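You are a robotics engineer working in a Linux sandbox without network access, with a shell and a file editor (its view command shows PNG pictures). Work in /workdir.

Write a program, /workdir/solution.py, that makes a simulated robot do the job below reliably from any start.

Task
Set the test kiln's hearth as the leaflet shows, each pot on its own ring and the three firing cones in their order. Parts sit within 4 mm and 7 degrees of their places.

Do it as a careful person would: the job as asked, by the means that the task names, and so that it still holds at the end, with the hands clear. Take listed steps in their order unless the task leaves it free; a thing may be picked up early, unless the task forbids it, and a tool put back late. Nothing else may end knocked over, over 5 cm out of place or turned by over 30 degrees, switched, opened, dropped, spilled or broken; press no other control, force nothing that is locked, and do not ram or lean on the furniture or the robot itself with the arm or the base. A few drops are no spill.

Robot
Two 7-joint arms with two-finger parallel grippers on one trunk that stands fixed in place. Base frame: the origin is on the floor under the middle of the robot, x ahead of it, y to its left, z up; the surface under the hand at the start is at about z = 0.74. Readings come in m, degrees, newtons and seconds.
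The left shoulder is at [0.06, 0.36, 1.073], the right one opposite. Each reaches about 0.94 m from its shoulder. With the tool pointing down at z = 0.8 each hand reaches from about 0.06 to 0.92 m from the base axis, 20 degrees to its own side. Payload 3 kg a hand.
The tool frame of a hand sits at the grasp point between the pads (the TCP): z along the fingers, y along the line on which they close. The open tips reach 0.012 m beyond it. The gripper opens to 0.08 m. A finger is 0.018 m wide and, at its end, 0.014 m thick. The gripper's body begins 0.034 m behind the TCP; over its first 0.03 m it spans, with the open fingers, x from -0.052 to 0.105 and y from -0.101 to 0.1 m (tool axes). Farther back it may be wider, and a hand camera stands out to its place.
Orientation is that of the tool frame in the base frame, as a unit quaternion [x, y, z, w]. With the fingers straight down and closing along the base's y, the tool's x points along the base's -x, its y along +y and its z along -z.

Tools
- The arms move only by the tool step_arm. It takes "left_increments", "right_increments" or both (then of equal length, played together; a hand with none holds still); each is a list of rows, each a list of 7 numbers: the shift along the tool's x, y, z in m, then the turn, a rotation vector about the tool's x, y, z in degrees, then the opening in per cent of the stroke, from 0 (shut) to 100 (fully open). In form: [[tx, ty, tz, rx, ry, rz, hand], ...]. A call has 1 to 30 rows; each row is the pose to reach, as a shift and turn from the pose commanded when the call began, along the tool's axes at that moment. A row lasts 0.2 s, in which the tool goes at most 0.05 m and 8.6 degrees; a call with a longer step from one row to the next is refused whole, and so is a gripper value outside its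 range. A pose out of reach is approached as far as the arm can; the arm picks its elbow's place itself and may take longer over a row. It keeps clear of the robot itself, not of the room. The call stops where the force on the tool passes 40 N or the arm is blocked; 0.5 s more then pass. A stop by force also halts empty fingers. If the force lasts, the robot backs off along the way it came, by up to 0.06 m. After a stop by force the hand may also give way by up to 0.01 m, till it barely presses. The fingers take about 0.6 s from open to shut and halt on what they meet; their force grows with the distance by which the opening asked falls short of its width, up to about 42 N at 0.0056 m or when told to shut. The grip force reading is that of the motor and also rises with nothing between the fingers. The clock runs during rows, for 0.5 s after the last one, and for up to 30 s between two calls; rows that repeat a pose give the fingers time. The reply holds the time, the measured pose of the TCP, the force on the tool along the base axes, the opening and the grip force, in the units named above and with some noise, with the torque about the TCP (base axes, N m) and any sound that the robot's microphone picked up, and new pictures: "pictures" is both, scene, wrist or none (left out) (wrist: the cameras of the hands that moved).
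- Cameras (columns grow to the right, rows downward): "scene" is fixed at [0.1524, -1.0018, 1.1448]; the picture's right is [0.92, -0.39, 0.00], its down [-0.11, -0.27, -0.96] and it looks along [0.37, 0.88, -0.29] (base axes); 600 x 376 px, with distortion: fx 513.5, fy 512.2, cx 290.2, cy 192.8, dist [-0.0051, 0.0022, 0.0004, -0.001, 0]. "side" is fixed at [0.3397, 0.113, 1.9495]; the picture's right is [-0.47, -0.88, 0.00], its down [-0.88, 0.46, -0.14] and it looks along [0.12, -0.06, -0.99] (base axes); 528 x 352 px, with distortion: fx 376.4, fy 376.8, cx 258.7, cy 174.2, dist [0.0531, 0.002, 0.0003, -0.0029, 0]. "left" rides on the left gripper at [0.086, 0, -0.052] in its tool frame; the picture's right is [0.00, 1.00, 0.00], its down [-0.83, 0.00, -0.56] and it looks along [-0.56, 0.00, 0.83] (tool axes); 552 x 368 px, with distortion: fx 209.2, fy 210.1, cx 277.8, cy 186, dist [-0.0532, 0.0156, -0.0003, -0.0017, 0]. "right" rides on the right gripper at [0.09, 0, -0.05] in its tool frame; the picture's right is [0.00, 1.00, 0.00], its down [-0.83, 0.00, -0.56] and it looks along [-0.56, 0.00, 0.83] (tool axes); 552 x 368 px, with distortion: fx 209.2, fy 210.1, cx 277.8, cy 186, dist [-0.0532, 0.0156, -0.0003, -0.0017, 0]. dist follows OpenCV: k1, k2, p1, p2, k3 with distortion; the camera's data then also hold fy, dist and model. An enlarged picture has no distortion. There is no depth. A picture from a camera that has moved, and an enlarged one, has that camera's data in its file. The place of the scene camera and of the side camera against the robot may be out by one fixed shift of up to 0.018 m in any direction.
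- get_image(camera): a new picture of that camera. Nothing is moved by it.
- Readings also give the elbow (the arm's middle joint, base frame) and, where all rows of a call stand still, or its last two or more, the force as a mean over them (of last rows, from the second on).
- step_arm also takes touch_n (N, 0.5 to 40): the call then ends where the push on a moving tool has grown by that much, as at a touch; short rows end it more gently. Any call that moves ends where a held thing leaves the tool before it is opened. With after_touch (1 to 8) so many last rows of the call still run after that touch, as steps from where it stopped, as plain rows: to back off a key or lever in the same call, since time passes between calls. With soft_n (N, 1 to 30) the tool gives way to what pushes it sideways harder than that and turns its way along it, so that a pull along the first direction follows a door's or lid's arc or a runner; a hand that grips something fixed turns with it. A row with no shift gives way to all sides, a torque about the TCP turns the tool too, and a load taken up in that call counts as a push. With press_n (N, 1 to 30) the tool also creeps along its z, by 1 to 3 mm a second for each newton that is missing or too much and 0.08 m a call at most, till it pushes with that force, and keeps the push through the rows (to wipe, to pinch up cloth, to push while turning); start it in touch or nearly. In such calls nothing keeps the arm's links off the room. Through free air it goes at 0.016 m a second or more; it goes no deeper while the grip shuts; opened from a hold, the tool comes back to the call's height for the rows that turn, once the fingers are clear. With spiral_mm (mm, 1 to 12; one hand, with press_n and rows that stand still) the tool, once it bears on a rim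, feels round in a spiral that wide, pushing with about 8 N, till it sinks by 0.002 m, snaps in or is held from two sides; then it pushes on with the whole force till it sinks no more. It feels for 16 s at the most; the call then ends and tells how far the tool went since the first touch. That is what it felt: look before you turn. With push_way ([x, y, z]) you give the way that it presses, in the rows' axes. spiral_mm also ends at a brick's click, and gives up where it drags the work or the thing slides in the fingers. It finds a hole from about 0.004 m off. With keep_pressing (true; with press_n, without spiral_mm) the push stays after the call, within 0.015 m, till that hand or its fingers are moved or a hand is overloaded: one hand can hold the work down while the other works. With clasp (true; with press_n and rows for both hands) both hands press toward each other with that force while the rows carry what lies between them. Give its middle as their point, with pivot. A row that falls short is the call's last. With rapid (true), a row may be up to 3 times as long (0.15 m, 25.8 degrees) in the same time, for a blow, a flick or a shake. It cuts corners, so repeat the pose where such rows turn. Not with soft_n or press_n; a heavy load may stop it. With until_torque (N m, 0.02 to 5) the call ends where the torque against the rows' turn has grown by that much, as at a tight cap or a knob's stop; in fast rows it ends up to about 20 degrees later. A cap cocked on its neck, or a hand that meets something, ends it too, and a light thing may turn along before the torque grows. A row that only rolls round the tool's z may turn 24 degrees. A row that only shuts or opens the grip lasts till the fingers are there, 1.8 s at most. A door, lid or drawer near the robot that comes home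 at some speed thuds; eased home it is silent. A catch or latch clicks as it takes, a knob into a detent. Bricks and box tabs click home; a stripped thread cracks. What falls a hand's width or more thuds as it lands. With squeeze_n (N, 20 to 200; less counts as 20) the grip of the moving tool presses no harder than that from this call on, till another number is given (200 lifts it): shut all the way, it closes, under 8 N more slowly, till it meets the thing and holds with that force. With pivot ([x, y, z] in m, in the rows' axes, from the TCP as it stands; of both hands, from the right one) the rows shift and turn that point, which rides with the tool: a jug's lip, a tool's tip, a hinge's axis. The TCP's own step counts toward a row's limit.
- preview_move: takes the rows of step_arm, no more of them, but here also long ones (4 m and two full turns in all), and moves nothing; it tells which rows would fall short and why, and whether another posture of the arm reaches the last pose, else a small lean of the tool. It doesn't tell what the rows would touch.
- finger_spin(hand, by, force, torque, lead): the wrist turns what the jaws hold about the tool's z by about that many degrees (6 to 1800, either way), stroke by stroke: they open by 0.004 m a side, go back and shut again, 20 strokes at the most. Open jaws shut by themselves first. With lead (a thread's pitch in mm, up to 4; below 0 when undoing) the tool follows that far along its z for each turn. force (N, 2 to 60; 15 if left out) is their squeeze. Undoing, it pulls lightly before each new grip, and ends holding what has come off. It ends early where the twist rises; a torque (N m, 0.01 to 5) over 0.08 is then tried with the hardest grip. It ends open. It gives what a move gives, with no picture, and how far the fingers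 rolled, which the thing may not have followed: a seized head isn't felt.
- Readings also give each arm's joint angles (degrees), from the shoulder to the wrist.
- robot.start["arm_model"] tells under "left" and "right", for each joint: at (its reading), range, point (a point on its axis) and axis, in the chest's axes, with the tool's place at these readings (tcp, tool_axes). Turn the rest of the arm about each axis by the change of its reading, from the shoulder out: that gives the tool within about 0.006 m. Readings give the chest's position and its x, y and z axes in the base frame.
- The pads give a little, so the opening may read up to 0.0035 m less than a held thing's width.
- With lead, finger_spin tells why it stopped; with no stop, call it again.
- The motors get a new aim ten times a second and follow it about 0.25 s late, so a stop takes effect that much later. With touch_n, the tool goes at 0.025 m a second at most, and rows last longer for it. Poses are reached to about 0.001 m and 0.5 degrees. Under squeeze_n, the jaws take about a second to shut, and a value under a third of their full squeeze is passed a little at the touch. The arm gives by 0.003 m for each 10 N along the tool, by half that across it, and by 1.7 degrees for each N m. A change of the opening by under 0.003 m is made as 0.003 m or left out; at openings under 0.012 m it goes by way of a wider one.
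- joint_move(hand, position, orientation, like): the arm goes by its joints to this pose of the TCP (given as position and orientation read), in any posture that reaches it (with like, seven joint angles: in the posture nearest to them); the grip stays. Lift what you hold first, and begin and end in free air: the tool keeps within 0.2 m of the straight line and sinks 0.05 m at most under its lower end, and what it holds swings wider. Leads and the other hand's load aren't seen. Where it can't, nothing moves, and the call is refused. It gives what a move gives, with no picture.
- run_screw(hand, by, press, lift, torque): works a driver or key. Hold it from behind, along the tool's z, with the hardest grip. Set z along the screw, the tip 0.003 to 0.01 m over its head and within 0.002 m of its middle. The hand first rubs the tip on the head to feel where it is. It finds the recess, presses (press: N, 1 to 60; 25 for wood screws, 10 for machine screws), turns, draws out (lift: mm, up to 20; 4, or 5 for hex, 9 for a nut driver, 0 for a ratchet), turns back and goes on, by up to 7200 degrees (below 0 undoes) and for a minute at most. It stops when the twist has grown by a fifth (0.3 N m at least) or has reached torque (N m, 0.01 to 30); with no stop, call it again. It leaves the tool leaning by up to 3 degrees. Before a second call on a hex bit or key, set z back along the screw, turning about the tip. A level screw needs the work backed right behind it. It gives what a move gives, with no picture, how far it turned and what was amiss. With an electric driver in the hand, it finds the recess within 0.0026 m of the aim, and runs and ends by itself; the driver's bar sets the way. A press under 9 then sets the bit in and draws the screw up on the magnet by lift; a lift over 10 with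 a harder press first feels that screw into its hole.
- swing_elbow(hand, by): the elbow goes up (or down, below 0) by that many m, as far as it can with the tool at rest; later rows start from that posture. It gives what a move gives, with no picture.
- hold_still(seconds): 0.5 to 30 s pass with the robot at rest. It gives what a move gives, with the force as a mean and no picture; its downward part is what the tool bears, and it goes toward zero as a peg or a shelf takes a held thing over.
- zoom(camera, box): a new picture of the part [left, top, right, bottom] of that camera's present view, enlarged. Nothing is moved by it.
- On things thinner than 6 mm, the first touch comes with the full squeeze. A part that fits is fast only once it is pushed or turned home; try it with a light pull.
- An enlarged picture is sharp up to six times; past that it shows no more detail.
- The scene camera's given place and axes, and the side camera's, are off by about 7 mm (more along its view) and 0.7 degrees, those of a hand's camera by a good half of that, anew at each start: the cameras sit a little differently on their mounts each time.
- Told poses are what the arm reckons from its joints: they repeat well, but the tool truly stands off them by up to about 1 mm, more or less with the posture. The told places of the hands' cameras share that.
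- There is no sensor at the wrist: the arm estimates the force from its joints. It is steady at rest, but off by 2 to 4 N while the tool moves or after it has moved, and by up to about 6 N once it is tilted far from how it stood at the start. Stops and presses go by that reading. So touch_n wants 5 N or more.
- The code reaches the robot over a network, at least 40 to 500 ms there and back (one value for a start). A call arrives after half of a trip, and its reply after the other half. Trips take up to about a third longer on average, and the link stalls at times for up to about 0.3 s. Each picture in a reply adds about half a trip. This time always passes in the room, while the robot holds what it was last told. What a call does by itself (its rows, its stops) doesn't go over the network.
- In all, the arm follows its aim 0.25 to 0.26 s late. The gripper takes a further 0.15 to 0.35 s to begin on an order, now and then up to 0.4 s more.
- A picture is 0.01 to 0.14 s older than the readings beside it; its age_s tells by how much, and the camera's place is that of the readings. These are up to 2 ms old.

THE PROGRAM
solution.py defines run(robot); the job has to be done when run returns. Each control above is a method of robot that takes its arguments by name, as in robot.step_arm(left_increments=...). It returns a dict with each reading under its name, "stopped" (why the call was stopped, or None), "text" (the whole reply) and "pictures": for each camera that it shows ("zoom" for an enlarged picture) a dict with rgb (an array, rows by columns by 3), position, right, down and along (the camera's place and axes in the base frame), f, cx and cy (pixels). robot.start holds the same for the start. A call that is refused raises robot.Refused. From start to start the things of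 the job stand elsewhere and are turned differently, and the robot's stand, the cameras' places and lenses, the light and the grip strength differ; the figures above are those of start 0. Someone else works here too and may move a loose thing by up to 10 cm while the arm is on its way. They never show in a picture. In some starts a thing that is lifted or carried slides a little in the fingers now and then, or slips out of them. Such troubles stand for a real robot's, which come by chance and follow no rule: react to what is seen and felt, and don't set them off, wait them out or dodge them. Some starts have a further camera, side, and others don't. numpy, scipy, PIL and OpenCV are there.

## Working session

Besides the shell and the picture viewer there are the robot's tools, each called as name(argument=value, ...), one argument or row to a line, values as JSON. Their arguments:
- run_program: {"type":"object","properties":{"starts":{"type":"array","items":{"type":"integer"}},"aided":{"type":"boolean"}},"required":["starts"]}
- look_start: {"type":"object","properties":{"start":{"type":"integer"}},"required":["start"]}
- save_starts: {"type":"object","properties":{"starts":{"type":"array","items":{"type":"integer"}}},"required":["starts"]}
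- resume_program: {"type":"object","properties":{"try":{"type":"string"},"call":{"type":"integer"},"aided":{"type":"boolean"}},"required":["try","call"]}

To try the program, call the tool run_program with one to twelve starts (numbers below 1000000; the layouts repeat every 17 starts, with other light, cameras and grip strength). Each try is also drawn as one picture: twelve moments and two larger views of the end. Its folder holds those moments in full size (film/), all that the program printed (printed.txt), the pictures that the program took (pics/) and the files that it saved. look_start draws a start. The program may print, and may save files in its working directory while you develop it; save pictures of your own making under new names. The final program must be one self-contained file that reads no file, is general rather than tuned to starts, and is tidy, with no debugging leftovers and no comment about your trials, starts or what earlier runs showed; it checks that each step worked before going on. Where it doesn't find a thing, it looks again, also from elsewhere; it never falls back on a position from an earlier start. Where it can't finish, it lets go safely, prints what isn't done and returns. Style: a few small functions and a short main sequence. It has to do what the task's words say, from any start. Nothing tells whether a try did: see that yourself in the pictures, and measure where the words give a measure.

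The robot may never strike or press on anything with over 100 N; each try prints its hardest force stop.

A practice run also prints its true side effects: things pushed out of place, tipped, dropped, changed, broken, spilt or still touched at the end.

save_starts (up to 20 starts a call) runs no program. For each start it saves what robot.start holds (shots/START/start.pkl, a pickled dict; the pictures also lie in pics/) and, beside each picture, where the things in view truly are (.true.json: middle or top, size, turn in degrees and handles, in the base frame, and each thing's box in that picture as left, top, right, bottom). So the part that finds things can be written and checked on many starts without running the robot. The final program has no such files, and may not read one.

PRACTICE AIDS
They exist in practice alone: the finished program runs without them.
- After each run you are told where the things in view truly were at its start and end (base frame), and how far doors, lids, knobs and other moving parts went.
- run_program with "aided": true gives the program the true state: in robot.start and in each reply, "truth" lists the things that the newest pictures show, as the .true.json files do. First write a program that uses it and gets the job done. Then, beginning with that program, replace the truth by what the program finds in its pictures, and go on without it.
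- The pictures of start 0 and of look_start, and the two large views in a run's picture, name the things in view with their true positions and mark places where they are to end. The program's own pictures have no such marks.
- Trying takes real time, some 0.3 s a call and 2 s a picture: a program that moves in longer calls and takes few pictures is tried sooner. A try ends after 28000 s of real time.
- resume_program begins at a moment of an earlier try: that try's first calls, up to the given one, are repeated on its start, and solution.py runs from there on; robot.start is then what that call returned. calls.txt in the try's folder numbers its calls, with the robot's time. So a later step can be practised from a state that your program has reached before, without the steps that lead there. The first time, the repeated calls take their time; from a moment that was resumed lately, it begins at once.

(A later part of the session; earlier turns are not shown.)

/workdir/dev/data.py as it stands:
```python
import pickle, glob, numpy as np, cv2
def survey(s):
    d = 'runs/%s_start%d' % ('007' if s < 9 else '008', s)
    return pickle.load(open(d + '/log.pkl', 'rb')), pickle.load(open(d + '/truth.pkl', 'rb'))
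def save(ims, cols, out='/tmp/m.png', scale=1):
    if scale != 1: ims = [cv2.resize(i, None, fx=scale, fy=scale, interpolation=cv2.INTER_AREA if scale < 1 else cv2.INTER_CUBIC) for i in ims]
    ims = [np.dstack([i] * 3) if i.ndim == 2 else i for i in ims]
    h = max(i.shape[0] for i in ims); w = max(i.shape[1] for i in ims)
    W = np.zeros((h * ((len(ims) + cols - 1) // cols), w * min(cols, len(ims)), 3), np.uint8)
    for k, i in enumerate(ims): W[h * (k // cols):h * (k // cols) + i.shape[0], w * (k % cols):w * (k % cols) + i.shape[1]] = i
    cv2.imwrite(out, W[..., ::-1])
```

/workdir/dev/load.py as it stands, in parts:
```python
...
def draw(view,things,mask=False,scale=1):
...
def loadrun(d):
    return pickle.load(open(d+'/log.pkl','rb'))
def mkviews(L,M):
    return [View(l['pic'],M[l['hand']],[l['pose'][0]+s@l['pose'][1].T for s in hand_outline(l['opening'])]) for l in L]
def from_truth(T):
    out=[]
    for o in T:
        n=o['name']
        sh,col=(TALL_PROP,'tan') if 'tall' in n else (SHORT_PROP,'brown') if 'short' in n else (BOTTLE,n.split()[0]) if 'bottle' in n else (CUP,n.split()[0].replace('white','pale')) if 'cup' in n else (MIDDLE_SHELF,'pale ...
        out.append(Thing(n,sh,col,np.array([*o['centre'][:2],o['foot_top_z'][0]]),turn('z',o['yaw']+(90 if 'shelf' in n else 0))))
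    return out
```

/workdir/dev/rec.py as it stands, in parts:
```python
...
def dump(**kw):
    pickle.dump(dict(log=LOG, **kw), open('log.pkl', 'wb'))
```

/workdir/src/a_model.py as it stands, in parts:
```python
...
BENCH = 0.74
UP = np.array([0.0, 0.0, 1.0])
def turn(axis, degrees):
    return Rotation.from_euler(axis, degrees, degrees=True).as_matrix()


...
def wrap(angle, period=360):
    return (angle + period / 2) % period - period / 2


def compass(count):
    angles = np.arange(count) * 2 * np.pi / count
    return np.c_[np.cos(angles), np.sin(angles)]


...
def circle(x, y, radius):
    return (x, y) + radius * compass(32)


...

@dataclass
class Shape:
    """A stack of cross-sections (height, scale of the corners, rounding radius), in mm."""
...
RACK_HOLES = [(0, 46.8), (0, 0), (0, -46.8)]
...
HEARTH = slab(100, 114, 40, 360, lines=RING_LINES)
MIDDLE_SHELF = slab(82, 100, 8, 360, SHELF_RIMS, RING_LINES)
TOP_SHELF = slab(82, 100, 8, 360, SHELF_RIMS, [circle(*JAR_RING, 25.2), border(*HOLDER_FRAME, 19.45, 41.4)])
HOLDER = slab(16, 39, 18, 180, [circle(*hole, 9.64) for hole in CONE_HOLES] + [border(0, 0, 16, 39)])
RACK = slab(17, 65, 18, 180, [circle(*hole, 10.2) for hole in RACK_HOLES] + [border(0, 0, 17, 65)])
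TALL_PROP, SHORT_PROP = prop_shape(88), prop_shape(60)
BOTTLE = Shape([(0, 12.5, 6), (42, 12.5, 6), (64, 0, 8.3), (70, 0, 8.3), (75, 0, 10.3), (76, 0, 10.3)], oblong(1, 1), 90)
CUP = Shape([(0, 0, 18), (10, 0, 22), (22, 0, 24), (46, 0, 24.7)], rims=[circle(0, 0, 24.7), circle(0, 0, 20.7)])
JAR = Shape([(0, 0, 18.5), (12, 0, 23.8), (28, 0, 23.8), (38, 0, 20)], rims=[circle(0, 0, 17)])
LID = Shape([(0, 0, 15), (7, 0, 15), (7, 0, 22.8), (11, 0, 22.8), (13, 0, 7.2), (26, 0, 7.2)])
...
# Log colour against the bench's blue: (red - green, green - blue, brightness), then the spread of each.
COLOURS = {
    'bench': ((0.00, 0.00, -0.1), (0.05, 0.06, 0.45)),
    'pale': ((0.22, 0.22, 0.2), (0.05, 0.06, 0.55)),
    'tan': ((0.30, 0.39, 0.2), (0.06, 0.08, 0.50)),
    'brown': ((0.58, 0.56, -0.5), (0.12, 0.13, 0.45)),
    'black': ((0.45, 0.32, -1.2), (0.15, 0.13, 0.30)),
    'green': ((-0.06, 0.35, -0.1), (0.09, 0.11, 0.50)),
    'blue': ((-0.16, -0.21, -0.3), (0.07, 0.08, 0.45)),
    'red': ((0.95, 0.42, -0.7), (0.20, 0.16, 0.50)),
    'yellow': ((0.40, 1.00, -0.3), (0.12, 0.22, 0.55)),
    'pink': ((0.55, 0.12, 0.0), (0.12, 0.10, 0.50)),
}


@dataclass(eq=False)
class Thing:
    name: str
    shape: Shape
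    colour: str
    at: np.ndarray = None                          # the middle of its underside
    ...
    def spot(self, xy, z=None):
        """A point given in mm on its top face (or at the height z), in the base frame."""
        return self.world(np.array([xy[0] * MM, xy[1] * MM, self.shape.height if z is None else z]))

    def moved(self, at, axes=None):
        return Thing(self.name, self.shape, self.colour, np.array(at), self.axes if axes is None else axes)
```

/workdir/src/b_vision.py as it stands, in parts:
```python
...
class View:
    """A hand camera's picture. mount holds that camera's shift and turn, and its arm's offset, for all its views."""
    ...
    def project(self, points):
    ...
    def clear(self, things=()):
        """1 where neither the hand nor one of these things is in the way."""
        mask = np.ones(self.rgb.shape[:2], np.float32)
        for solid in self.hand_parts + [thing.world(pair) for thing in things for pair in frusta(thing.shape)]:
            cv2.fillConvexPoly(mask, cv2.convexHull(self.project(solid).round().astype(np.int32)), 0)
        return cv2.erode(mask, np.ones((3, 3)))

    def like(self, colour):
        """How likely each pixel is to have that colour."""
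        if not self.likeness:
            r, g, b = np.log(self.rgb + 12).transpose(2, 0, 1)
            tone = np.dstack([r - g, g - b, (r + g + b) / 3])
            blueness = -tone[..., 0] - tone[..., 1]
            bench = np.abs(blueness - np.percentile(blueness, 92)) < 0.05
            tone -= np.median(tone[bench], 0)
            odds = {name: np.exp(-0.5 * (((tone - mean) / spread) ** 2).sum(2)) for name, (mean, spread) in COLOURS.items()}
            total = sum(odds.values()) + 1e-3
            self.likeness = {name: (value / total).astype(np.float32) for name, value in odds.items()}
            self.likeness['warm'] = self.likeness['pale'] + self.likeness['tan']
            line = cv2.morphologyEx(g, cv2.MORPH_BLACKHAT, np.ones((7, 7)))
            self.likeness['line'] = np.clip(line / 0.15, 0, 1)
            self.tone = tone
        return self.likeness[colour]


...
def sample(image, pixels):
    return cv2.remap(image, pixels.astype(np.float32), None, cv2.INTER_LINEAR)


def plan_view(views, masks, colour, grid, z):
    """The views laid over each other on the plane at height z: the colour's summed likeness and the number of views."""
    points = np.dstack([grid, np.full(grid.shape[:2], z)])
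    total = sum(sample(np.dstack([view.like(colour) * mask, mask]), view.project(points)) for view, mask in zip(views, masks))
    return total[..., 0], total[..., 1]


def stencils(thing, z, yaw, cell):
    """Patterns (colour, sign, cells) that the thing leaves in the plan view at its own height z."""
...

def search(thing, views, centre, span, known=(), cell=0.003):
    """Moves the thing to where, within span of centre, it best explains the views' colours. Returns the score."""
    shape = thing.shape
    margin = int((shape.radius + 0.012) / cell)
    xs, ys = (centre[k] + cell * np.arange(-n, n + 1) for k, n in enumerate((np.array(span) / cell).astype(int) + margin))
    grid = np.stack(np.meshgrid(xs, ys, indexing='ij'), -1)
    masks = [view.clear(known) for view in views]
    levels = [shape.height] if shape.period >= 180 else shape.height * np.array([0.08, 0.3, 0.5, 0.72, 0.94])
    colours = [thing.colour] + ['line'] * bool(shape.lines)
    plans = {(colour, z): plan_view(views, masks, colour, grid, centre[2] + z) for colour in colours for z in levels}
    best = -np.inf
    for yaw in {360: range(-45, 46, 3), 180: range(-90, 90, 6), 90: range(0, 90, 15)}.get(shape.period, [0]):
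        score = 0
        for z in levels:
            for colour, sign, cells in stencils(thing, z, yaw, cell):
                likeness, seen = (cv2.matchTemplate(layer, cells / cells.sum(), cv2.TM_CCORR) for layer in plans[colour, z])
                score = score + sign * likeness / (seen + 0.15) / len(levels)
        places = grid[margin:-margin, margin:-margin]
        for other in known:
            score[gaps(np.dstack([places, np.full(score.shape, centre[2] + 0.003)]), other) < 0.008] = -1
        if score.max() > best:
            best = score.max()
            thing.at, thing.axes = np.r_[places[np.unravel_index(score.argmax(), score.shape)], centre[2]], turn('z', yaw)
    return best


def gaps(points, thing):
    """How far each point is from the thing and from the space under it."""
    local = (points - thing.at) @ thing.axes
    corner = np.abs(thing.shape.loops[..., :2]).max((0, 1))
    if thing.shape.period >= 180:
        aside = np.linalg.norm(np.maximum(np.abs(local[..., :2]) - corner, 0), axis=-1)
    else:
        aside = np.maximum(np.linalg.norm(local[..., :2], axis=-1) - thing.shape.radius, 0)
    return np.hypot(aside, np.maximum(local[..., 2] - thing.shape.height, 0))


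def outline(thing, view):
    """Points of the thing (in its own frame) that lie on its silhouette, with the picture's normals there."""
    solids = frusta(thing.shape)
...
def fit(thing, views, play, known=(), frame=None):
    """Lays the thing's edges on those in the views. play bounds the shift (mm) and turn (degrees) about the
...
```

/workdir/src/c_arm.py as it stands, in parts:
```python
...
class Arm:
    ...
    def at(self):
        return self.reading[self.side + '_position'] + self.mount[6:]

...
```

View /tmp/m.png

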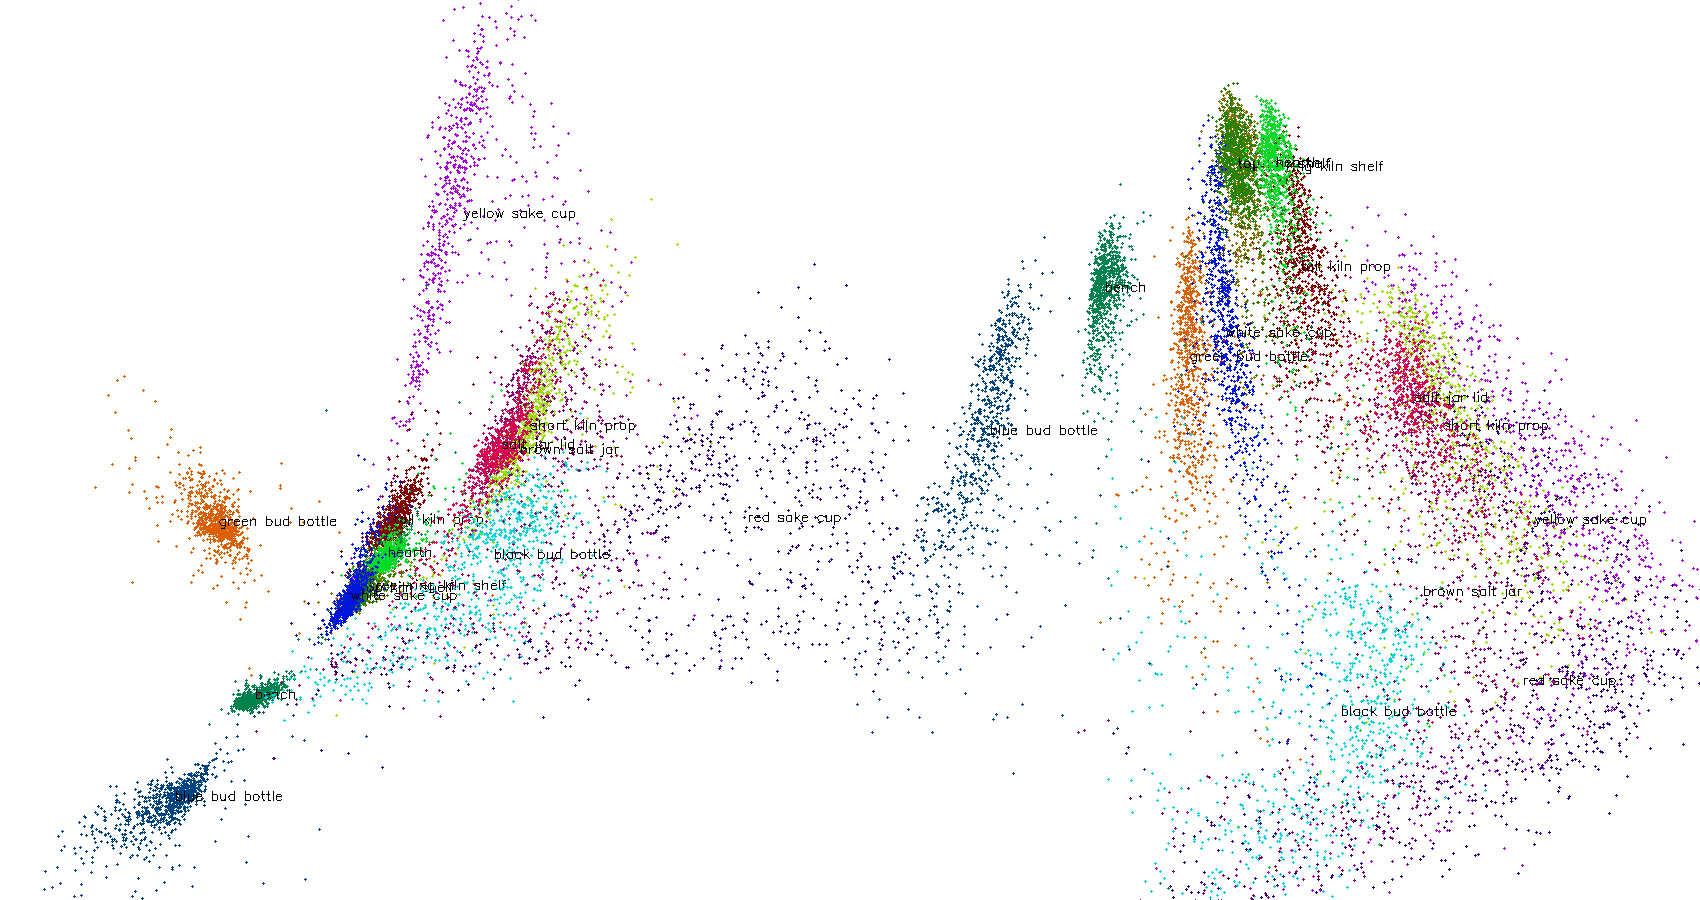

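```bash
cd /workdir; python3 - <<'EOF'
p='src/a_model.py'; s=open(p).read()
a=s.index("COLOURS = {"); b=s.index("@dataclass(eq=False)")
s=s[:a]+'''COLOURS = {
    'bench': ((0.00, 0.00, -0.1), (0.05, 0.05, 0.45)),
    'white': ((0.22, 0.22, 0.2), (0.04, 0.04, 0.60)),
    'brick': ((0.29, 0.30, 0.4), (0.04, 0.04, 0.45)),
    'tan': ((0.31, 0.39, 0.0), (0.06, 0.06, 0.50)),
    'brown': ((0.57, 0.58, -0.5), (0.10, 0.13, 0.45)),
    'black': ((0.50, 0.30, -1.35), (0.12, 0.11, 0.28)),
    'shade': ((0.35, 0.12, -1.9), (0.25, 0.12, 0.25)),
    'green': ((-0.07, 0.36, -0.2), (0.08, 0.10, 0.55)),
    'blue': ((-0.17, -0.22, -0.5), (0.07, 0.07, 0.50)),
    'red': ((1.10, 0.45, -1.0), (0.22, 0.15, 0.55)),
    'yellow': ((0.44, 1.00, -0.5), (0.12, 0.25, 0.65)),
    'pink': ((0.55, 0.12, -0.1), (0.12, 0.10, 0.45)),
}
ALSO_LOOKS = {'tan': {'brick': 0.6}, 'brick': {'tan': 0.6}, 'white': {'brick': 0.3}, 'black': {'shade': 0.8},
              'brown': {'black': 0.4, 'shade': 0.4}, 'red': {'shade': 0.5, 'black': 0.2}, 'yellow': {'shade': 0.4}}


'''+s[b:]
s=s.replace("@dataclass\nclass Shape","@dataclass(eq=False)\nclass Shape")
open(p,'w').write(s)
p='src/b_vision.py'; s=open(p).read()
s=s.replace('''            self.likeness = {name: (value / total).astype(np.float32) for name, value in odds.items()}
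            self.likeness['warm'] = self.likeness['pale'] + self.likeness['tan']
''','''            for name, value in odds.items():
                value = value + sum(weight * odds[other] for other, weight in ALSO_LOOKS.get(name, {}).items())
                self.likeness[name] = (value / total).astype(np.float32)
''')
open(p,'w').write(s)
p='dev/load.py'; s=open(p).read()
s=s.replace(".replace('white','pale')","").replace("'pale'","'white'")
open(p,'w').write(s)
EOF
cat > dev/t6.py <<'EOF'
from load import *
import time
S=pickle.load(open('dev/surveys.pkl','rb')); W={}
LIST=[('three-ring shelf',MIDDLE_SHELF,'white',0.035),('top shelf',TOP_SHELF,'white',0.035)]+[(c+' cup',CUP,c,0) for c in ('yellow','red','white')]+[(c+' bottle',BOTTLE,c,0) for c in ('green','blue','black')]+[('jar',JAR,'brown',0)]+[('short prop',SHORT_PROP,'brown',0)]*3+[('tall prop',TALL_PROP,'tan',0)]*3+[('rack',RACK,'tan',0),('holder',HOLDER,'tan',0),('lid',LID,'brown',0)]
for s in map(int,sys.argv[1:]):
    D=S[s]; V=mkviews(D['log'],D['mounts']); T=from_truth(D['truth']); t0=time.time()
    H=Thing('hearth',HEARTH,'brick'); sc=search(H,V,(0.68,0,BENCH),(0.22,0.25),cell=0.004)
    line='%d H%.2f '%(s,sc)+('' if np.linalg.norm(H.at-D['hearth'][0])<0.01 else 'BAD ')
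    H=Thing('hearth',HEARTH,'brick',*D['hearth']); known=[H]
    for n,sh,c,z in LIST:
        t=Thing(n,sh,c); sc=search(t,V,H.at+(0,0,z),(0.26,0.68),known); a=t.at.copy()
        q=fit(t,V,(5,5,0,0,0,10 if sh.period else 0),known); known.append(t)
        m=[o for o in T if o.shape is sh and o.colour==c]
        line+='%s %.2f/%.2f'%(n[:3],sc,q)
        if m:
            o=min(m,key=lambda o:np.linalg.norm(o.at-t.at)); e=np.linalg.norm(o.at-t.at)*1000; dy=wrap(o.yaw-t.yaw,sh.period) if sh.period else 0
            if e>1.5 or abs(dy)>3: line+='[!! %.1f,%.1f,%d]'%(np.linalg.norm(o.at-a)*1000,e,dy)
        line+=' '
    print(line,round(time.time()-t0),flush=True)
    pickle.dump([(t.name,t.at,t.axes) for t in known],open('/tmp/world%d.pkl'%s,'wb'))
if len(sys.argv)==2: save([draw(v,known,scale=1.5) for v in V[2:6]],2)
EOF
OMP_NUM_THREADS=1 python3 dev/t6.py 0
```

```text
0 H1.37 thr 1.63/0.93 top 1.36/0.88 yel 0.54/0.93 red 0.57/0.90 whi 0.52/0.79 gre 0.53/0.83 blu 0.55/0.75 bla 0.44/0.82 jar 0.38/0.42[!! 183.4,186.9,0] sho 0.44/1.00 sho 0.44/0.95 sho 0.43/0.88 tal 0.51/0.96[!! 2.2,1.6,0] tal 0.49/0.95 tal 0.42/0.88 rac 0.45/0.91 hol 0.18/0.99 lid 0.30/0.29[!! 175.0,185.9,0]  13
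```

View /tmp/m.png

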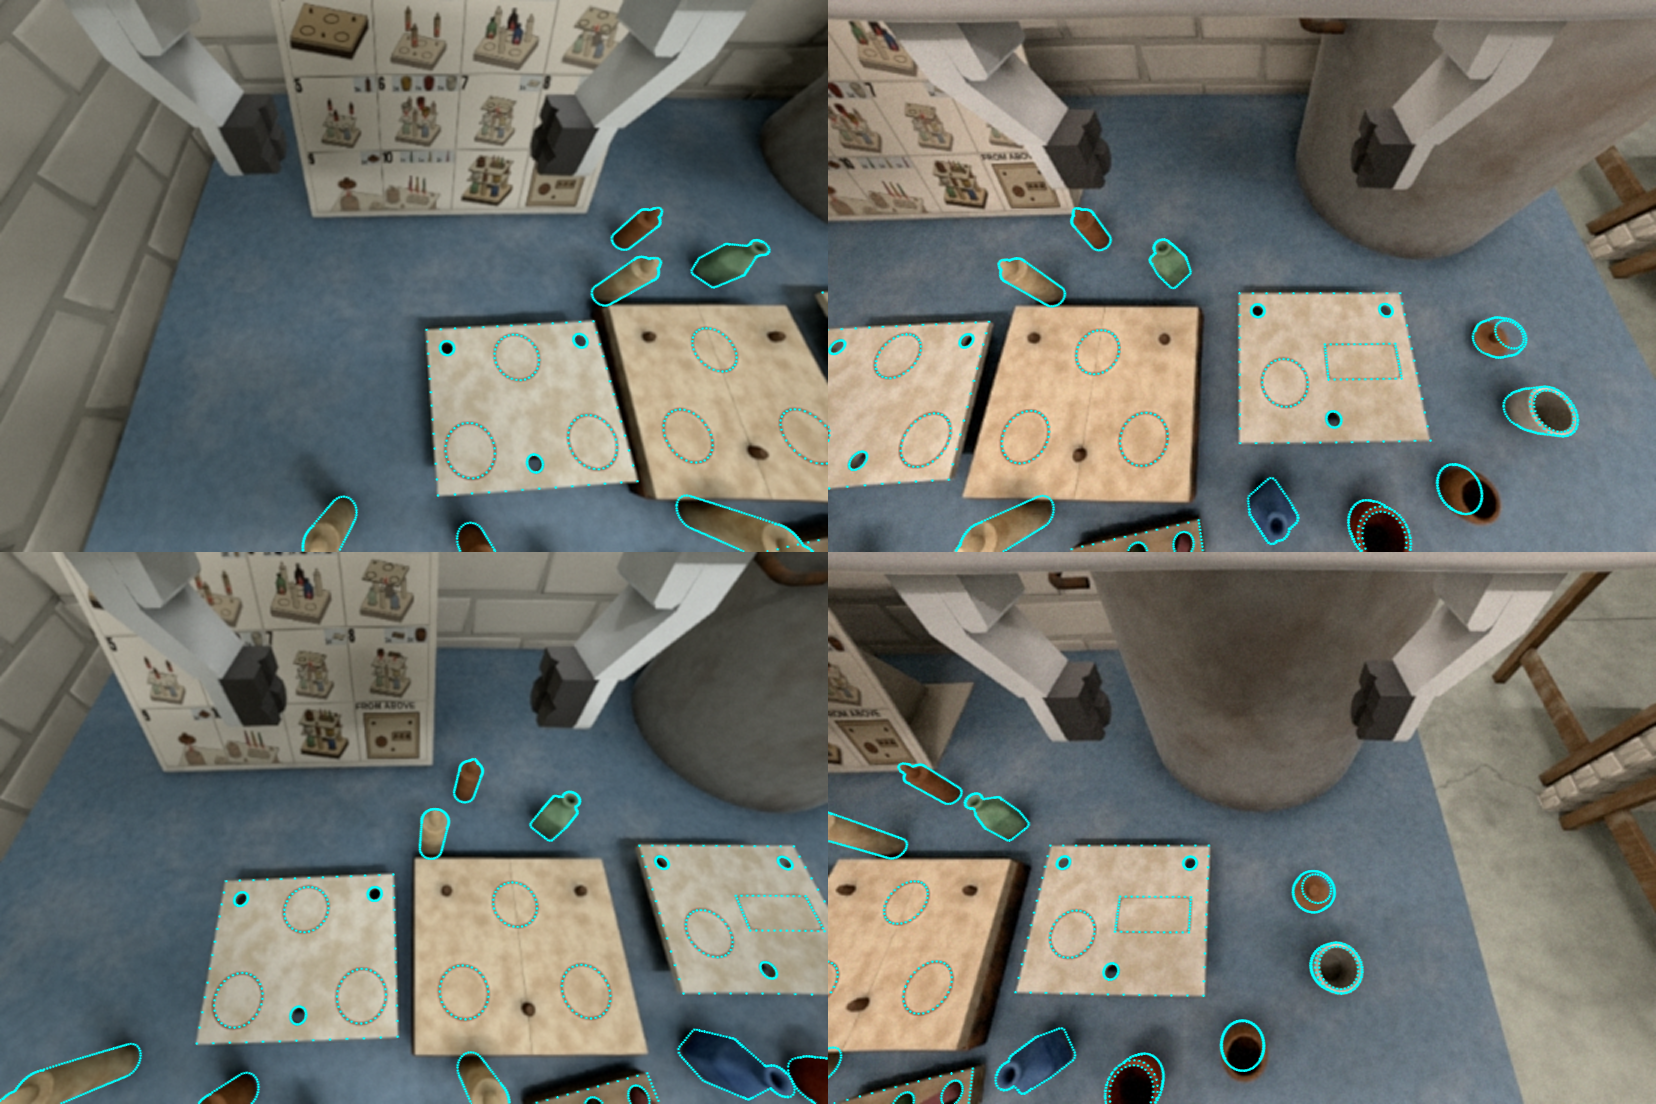

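```bash
cd /workdir; python3 - <<'EOF'
p='src/b_vision.py'; s=open(p).read()
a=s.index("def search("); b=s.index("def gaps(")
s=s[:a]+'''def search(thing, views, centre, span, known=(), cell=0.003):
    """The places within span of centre where the thing would best explain the views' colours, with their scores."""
    shape = thing.shape
    margin = int((shape.radius + 0.012) / cell)
    xs, ys = (centre[k] + cell * np.arange(-n, n + 1) for k, n in enumerate((np.array(span) / cell).astype(int) + margin))
    grid = np.stack(np.meshgrid(xs, ys, indexing='ij'), -1)
    masks = [view.clear(known) for view in views]
    levels = [shape.height] if shape.period >= 180 else shape.height * np.array([0.08, 0.3, 0.5, 0.72, 0.94])
    colours = [thing.colour] + ['line'] * bool(shape.lines)
    plans = {(colour, z): plan_view(views, masks, colour, grid, centre[2] + z) for colour in colours for z in levels}
    yaws = {360: range(-45, 46, 3), 180: range(-90, 90, 6), 90: range(0, 90, 15)}.get(shape.period, [0])
    places = grid[margin:-margin, margin:-margin]
    places = np.dstack([places, np.full(places.shape[:2], centre[2])])
    scores = np.zeros((len(yaws), *places.shape[:2]))
    for (k, yaw), z in itertools.product(enumerate(yaws), levels):
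        for colour, sign, cells in stencils(thing, z, yaw, cell):
            likeness, seen = (cv2.matchTemplate(layer, cells / cells.sum(), cv2.TM_CCORR) for layer in plans[colour, z])
            scores[k] += sign * likeness / (seen + 0.15) / len(levels)
    for other in known:
        scores[:, gaps(places + 0.003 * UP, other) < 0.006] = -1
    found = []
    while len(found) < 5 and scores.max() > (0.45 * found[0][0] if found else 0.03):
        k, i, j = np.unravel_index(scores.argmax(), scores.shape)
        found.append((scores[k, i, j], thing.moved(places[i, j], turn('z', yaws[k]))))
        scores[:, np.linalg.norm(places - places[i, j], axis=2) < 0.8 * shape.radius] = -1
    return found


def find(thing, views, centre, span, known=()):
    """Sets the thing to the place near centre where colours and edges show it. Returns whether there is one."""
    best = 0
    for score, guess in search(thing, views, centre, span, known):
        share = fit(guess, views, (5, 5, 0, 0, 0, 10 * bool(thing.shape.period)), known)
        if share > 0.5 and share + 0.7 * score > best:
            best, thing.at, thing.axes = share + 0.7 * score, guess.at, guess.axes
    return best


'''+s[b:]
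open(p,'w').write(s)
EOF
cat > dev/t6.py <<'EOF'
from load import *
import time
S=pickle.load(open('dev/surveys.pkl','rb')); W={}
LIST=[('three-ring shelf',MIDDLE_SHELF,'white',0.035),('top shelf',TOP_SHELF,'white',0.035)]+[(c+' cup',CUP,c,0) for c in ('yellow','red','white')]+[(c+' bottle',BOTTLE,c,0) for c in ('green','blue','black')]+[('short prop',SHORT_PROP,'brown',0)]*3+[('jar',JAR,'brown',0)]+[('tall prop',TALL_PROP,'tan',0)]*3+[('lid',LID,'brown',0),('rack',RACK,'tan',0),('holder',HOLDER,'tan',0)]
for s in map(int,sys.argv[1:]):
    D=S[s]; V=mkviews(D['log'],D['mounts']); T=from_truth(D['truth']); t0=time.time()
    line='%d '%s
    H=Thing('hearth',HEARTH,'brick',*D['hearth']); known=[H]
    for n,sh,c,z in LIST:
        t=Thing(n,sh,c); sc=find(t,V,H.at+(0,0,z),(0.26,0.68),known)
        line+='%s %.2f'%(n[:3],sc)
        if not sc: line+='[MISSING] '; continue
        known.append(t)
        m=[o for o in T if o.shape is sh and o.colour==c]
        if m:
            o=min(m,key=lambda o:np.linalg.norm(o.at-t.at)); e=np.linalg.norm(o.at-t.at)*1000; dy=wrap(o.yaw-t.yaw,sh.period) if sh.period else 0
            if e>2 or abs(dy)>4: line+='[!! %.1f,%d]'%(e,dy)
        line+=' '
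    print(line,round(time.time()-t0),flush=True)
    pickle.dump([(t.name,t.at,t.axes) for t in known],open('/tmp/world%d.pkl'%s,'wb'))
if len(sys.argv)==2: save([draw(v,known,scale=1.5) for v in V[2:6]],2)
EOF
export OMP_NUM_THREADS=1 OPENBLAS_NUM_THREADS=1; (python3 dev/t6.py 0 1 2 3 4 5 6 7 8 > /tmp/a.txt 2>&1 &  python3 dev/t6.py 9 10 11 12 13 14 15 16 > /tmp/b.txt 2>&1; wait); cat /tmp/a.txt /tmp/b.txt
```

```text
0 thr 2.07 top 1.83 yel 1.31 red 1.30 whi 1.16 gre 1.21 blu 1.14 bla 1.12 sho 1.31 sho 1.25 sho 1.18 jar 1.23 tal 1.32 tal 1.30 tal 1.18 lid 1.06 rac 1.22 hol 1.12  22
1 thr 2.03 top 1.76 yel 1.30 red 1.20 whi 1.16 gre 1.18 blu 1.08 bla 1.08 sho 1.25 sho 1.23 sho 1.18 jar 1.07 tal 1.34 tal 1.32 tal 1.29 lid 1.24 rac 1.16 hol 1.13  20
2 thr 1.92 top 1.76 yel 1.28 red 1.32 whi 1.24 gre 1.21 blu 1.10 bla 1.07 sho 1.30 sho 1.26 sho 1.21 jar 1.18 tal 1.33 tal 1.33 tal 1.30 lid 1.20 rac 1.21 hol 1.13  21
3 thr 1.99 top 1.66 yel 1.30 red 1.32 whi 1.24 gre 1.23 blu 1.14 bla 1.10 sho 1.30 sho 1.25 sho 1.16 jar 1.17 tal 1.34 tal 1.31 tal 1.29 lid 1.05 rac 1.13 hol 1.05  21
4 thr 1.97 top 1.81 yel 1.26 red 1.32 whi 1.22 gre 1.22 blu 1.17 bla 1.19 sho 1.31 sho 1.27 sho 1.27 jar 1.15 tal 1.31 tal 1.31 tal 1.28 lid 1.15 rac 1.19 hol 1.17  20
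5 thr 2.00 top 1.83 yel 1.31 red 1.32 whi 1.22 gre 1.27 blu 1.10 bla 1.22 sho 1.33 sho 1.28 sho 1.24 jar 1.17 tal 1.29 tal 1.29 tal 1.28 lid 1.06 rac 1.19 hol 1.15  21
6 thr 1.95 top 1.79 yel 1.35 red 1.29 whi 1.24 gre 1.22 blu 1.17 bla 1.12 sho 1.31 sho 1.28 sho 1.28 jar 1.12 tal 1.32 tal 1.32 tal 1.27 lid 1.14 rac 1.12 hol 0.80  21
7 thr 1.98 top 1.79 yel 1.36 red 1.31 whi 1.28 gre 1.27 blu 1.21 bla 1.12 sho 1.28 sho 1.24 sho 1.17 jar 1.14 tal 1.36 tal 1.32 tal 1.27 lid 1.10 rac 1.17 hol 1.14  23
8 thr 1.93 top 1.71 yel 1.28[!! 2.1,0] red 1.29 whi 1.17 gre 1.29 blu 1.18 bla 1.03 sho 1.22 sho 1.22 sho 1.13 jar 1.13 tal 1.33 tal 1.28 tal 1.27 lid 1.08 rac 1.17 hol 1.13  22
9 thr 1.87 top 1.79 yel 1.27 red 1.31 whi 1.22 gre 1.20 blu 1.14 bla 1.23 sho 1.23 sho 1.21 sho 1.12 jar 1.08 tal 1.31 tal 1.32 tal 1.28 lid 1.07 rac 1.23 hol 1.10  23
10 thr 2.01 top 1.87 yel 1.28 red 1.33 whi 1.21 gre 1.23 blu 1.20 bla 1.18 sho 1.33 sho 1.31 sho 1.29 jar 1.21 tal 1.36 tal 1.34 tal 1.27 lid 1.14 rac 1.20 hol 0.92  21
11 thr 1.86 top 1.83 yel 1.33 red 1.29 whi 1.26 gre 1.23 blu 1.09 bla 1.17 sho 1.27 sho 1.25 sho 1.31 jar 1.17 tal 1.34 tal 1.33 tal 1.26 lid 1.15 rac 1.14 hol 1.16  21
12 thr 1.94 top 1.87 yel 1.30 red 1.33 whi 1.28 gre 1.18 blu 1.21 bla 1.06 sho 1.28 sho 1.27 sho 1.26 jar 1.16 tal 1.29 tal 1.28 tal 1.26 lid 1.10 rac 1.17 hol 0.77  21
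13 thr 1.85 top 1.81 yel 1.19 red 1.14 whi 1.25 gre 1.27 blu 1.08 bla 1.12 sho 1.29 sho 1.29 sho 1.25 jar 1.07 tal 1.33 tal 1.32 tal 1.31 lid 1.07 rac 1.22 hol 1.15  21
14 thr 1.92 top 1.77 yel 1.34 red 1.31 whi 1.25[!! 2.7,0] gre 1.26 blu 1.15 bla 1.19[!! 2.3,-1] sho 1.31 sho 1.31 sho 1.24 jar 1.21[!! 2.0,0] tal 1.34 tal 1.34 tal 1.25 lid 1.11 rac 1.22 hol 1.13  21
15 thr 1.88 top 1.64 yel 1.18 red 1.25 whi 1.23 gre 1.23 blu 1.19 bla 1.12 sho 1.21 sho 1.20 sho 1.17 jar 1.13 tal 1.35 tal 1.22 tal 1.16 lid 1.16 rac 1.19 hol 0.98  22
16 thr 1.95 top 1.82 yel 1.33 red 1.32 whi 1.21 gre 1.30 blu 1.05 bla 1.14 sho 1.23 sho 1.21 sho 1.06 jar 1.13 tal 1.28 tal 1.26 tal 1.28 lid 1.16 rac 1.23 hol 1.16  21
```

```bash
cd /workdir; cat >> dev/load.py <<'EOF'
KINDS={'hearth':(HEARTH,'brick'),'three-ring shelf':(MIDDLE_SHELF,'white'),'top shelf':(TOP_SHELF,'white'),'short prop':(SHORT_PROP,'brown'),'tall prop':(TALL_PROP,'tan'),'jar':(JAR,'brown'),'lid':(LID,'brown'),'rack':(RACK,'tan'),'holder':(HOLDER,'tan')}
def world_of(s):
    out=[]
    for n,at,ax in pickle.load(open('/workdir/dev/worlds/world%d.pkl'%s,'rb')):
        sh,c=KINDS.get(n) or ({'cup':CUP,'bottle':BOTTLE}[n.split()[1]],n.split()[0])
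        out.append(Thing(n,sh,c,at,ax))
    return out
EOF
mkdir -p dev/worlds; cp /tmp/world*.pkl dev/worlds/
cat > dev/t7.py <<'EOF'
from load import *
S=pickle.load(open('dev/surveys.pkl','rb')); ims=[]
for s in (6,10,12,15):
    D=S[s]; V=mkviews(D['log'],D['mounts']); W=world_of(s)
    v=V[4]; u=v.project(W[-1].at).astype(int); im=draw(v,W[-2:],scale=3)[::-1,::-1]
    y0=max(0,min(u[1]*3-170,368*3-340)); x0=max(0,u[0]*3-200); ims.append(im[y0:y0+340,x0:x0+400][::-1,::-1])
# wall, kiln
for s in (7,13):
    D=S[s]; V=mkviews(D['log'],D['mounts']); H=D['hearth'][0]
    for v in (V[0],V[5]):
        im=v.picture['rgb'].copy()
        def line(P,c):
            for u in v.project(H*(1,1,0)+P):
                if abs(u).max()<2000: cv2.circle(im,tuple(int(a) for a in u),1,c,-1)
        t=np.linspace(-0.7,0.6,60)
        for y,c in ((0.75,(255,0,0)),(0.85,(0,255,0)),(0.95,(255,255,0))): line(np.c_[t,0*t+y,0*t],c)
        for z in (0.74,1.07): line(np.c_[compass(60)*0.17+(0.36,-0.43),np.full(60,z)],(255,0,255))
        ims.append(im[::-1,::-1])
save(ims,4)
for s in range(17):
    W=world_of(s); H=W[0].at
    print(s,H[:2],' '.join('%s(%d,%d,%d)'%(t.name[:3],*((t.at-H)[:2]*1000),t.yaw) for t in W if t.shape.period>=180 and t is not W[0]))
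EOF
python3 dev/t7.py
```

```text
0 [0.585 0.   ] thr(-7,236,2) top(34,-265,0) rac(-150,-62,11) hol(-200,95,65)
1 [0.585 0.05 ] thr(87,296,6) top(46,-286,-1) rac(-167,-67,15) hol(-206,48,84)
2 [ 0.635 -0.05 ] thr(76,267,22) top(34,-264,0) rac(-179,-64,0) hol(-199,137,-7)
3 [0.735 0.1  ] thr(107,217,-6) top(34,-264,0) rac(-157,-60,-11) hol(-176,120,-51)
4 [0.635 0.   ] thr(15,301,-4) top(17,-249,-1) rac(-147,-45,0) hol(-202,80,-22)
5 [ 0.635 -0.05 ] thr(81,226,-14) top(41,-250,1) rac(-163,-66,-4) hol(-178,234,-25)
6 [0.785 0.   ] thr(109,228,0) top(70,-250,-4) rac(-180,-58,1) hol(-124,94,-11)
7 [0.735 0.05 ] thr(96,242,6) top(56,-241,0) rac(-204,-70,-13) hol(-202,123,-7)
8 [0.735 0.   ] thr(92,247,-17) top(76,-219,1) rac(-179,-64,0) hol(-147,82,13)
9 [0.635 0.   ] thr(76,270,18) top(37,-257,-2) rac(-204,-80,8) hol(-211,80,39)
10 [0.585 0.05 ] thr(79,228,-9) top(43,-220,3) rac(-195,5,-4) hol(-28,210,-56)
11 [ 0.735 -0.05 ] thr(45,292,8) top(-30,-236,-8) rac(-141,-51,2) hol(-61,201,50)
12 [0.685 0.   ] thr(110,221,0) top(23,-252,0) rac(-189,-44,5) hol(-127,140,-51)
13 [ 0.685 -0.1  ] thr(91,243,8) top(22,-263,0) rac(-171,-58,-13) hol(-182,81,71)
14 [ 0.685 -0.05 ] thr(49,277,6) top(56,-272,0) rac(-201,-68,11) hol(-183,109,-85)
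15 [0.635 0.   ] thr(33,282,0) top(77,-305,0) rac(-211,-27,1) hol(-164,109,75)
16 [ 0.635 -0.05 ] thr(57,245,19) top(58,-262,-1) rac(-161,-99,-1) hol(-194,80,-29)
```

View /tmp/m.png

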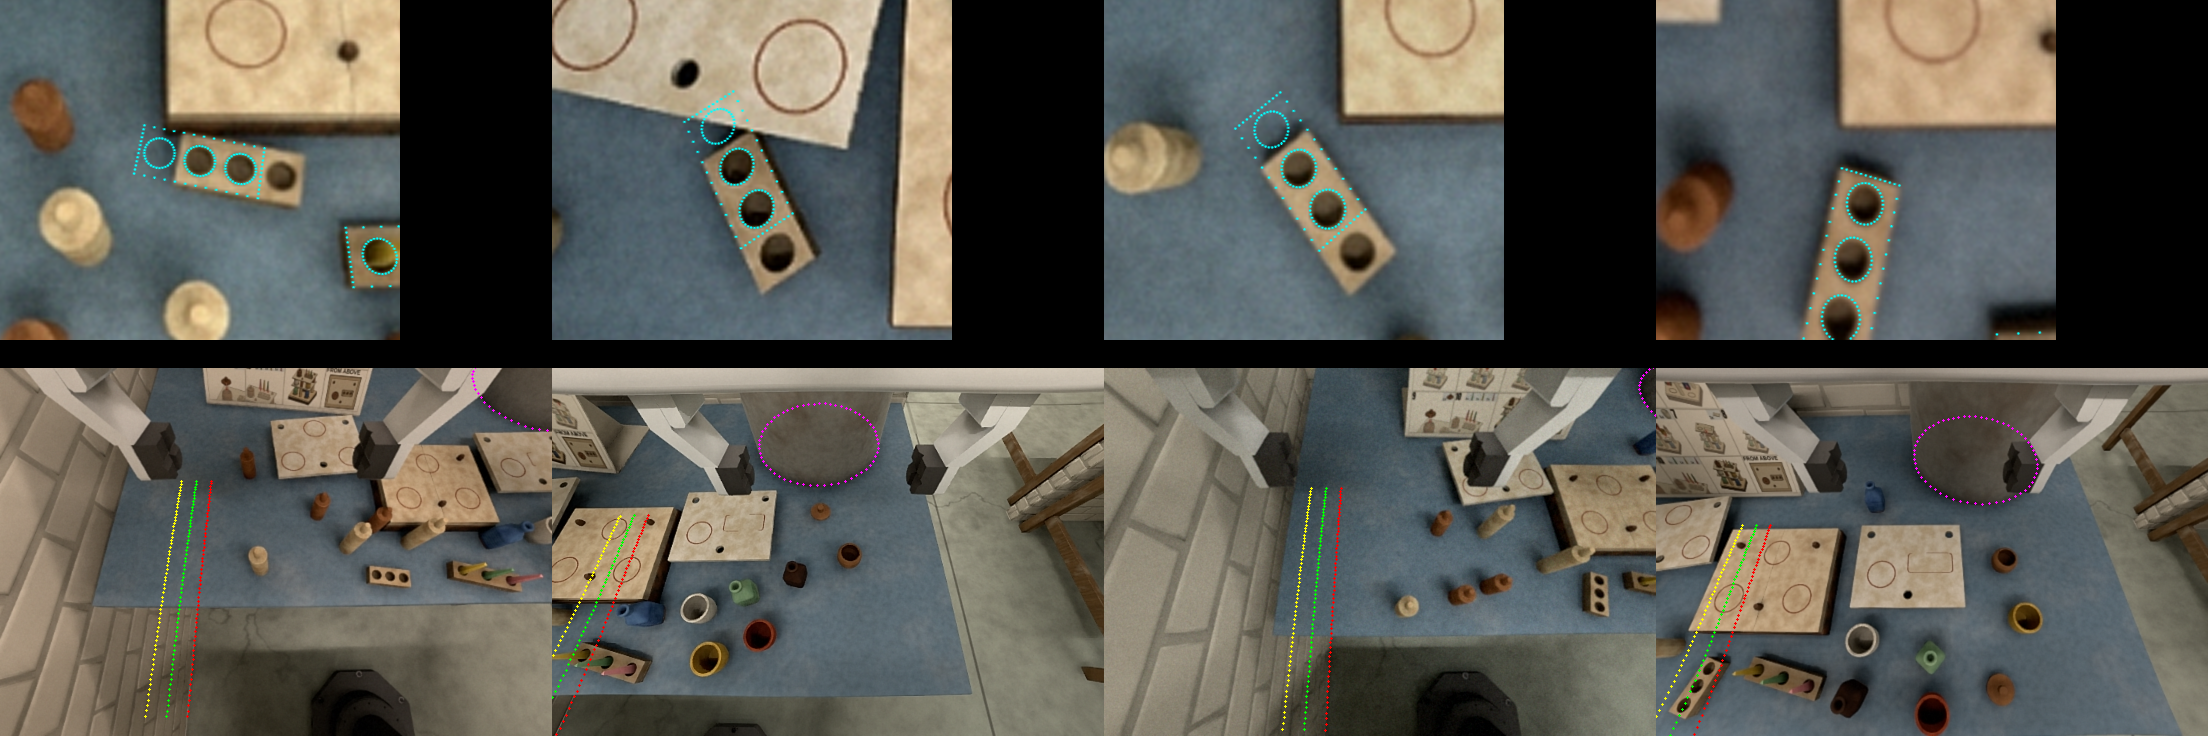

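```bash
cd /workdir; sed -i 's/< 0.8 \* shape.radius\] = -1/< 0.016] = -1/' src/b_vision.py; sed -i "s/('rack',RACK,'tan',0),('holder',HOLDER,'tan',0)/('rack',RACK,'wood',0),('holder',HOLDER,'wood',0)/" dev/t6.py; sed -i "s/(RACK,'tan')/(RACK,'wood')/; s/(HOLDER,'tan')/(HOLDER,'wood')/" dev/load.py
cat > dev/t8.py <<'EOF'
from load import *
import collections
S=pickle.load(open('dev/surveys.pkl','rb')); C=collections.defaultdict(list)
for s,D in S.items():
    if s in (6,10,12): continue
    V=mkviews(D['log'],D['mounts']); W=world_of(s)
    for v in V:
        v.like('bench'); m=v.clear(W[:-2])
        def add(k,P):
            u=v.project(np.array(P))[None]; ok=sample(m,u)[0]>0.99; C[k].append(sample(v.tone,u)[0][ok])
        add('holder',[W[-1].spot((a*11,b*13)) for a in (1,-1) for b in (1,-1)])
        add('rack',[W[-2].spot((a*9,b*23)) for a in (1,-1) for b in (1,-1)])
        for h,k in zip(RACK_HOLES,('yellow','green','pink')): add(k,[W[-2].spot(h,z) for z in (0.025,0.035,0.045)])
np.set_printoptions(precision=2)
for k,x in C.items():
    x=np.concatenate(x); print(k.ljust(22),np.median(x,0),np.percentile(x,10,axis=0),np.percentile(x,90,axis=0))
L=pickle.load(open('runs/011_start0/log.pkl','rb'))
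M=loadrun('runs/013_start0')['mounts']; 
v=View(L[-1]['pic'],np.r_[M['right'],0,0,0],[])
xs=np.arange(0.70,0.45,-0.0005); ys=np.arange(0.36,0.11,-0.0005); G=np.stack(np.meshgrid(xs,ys,indexing='ij'),-1)
im=sample(v.rgb,v.project(np.dstack([G,np.full(G.shape[:2],0.775)]))); im=(255*(im/255)**0.6).astype(np.uint8)
for x in np.arange(0.46,0.7,0.02): cv2.putText(im,'-%d'%round(x*1000),(0,int((0.7-x)/0.0005)+3),0,0.35,(255,255,0))
for y in np.arange(0.12,0.36,0.02): cv2.putText(im,'|%d'%round(y*1000),(int((0.36-y)/0.0005),490),0,0.35,(255,255,0))
save([im,L[-1]['pic']['rgb'][::-1,::-1],L[-6]['pic']['rgb'],L[-3]['pic']['rgb']],2)
EOF
python3 dev/t8.py
```

```text
holder                 [0.31 0.33 0.4 ] [0.29 0.31 0.29] [0.33 0.35 0.5 ]
rack                   [0.34 0.38 0.05] [ 0.24  0.34 -0.11] [0.38 0.47 0.16]
yellow                 [ 0.35  1.08 -0.28] [ 0.32  0.87 -0.53] [ 0.39  1.33 -0.03]
green                  [-0.12  0.5  -0.39] [-0.15  0.43 -0.65] [-0.05  0.64 -0.16]
pink                   [ 0.62  0.12 -0.16] [ 0.56  0.1  -0.39] [0.7  0.18 0.07]
```

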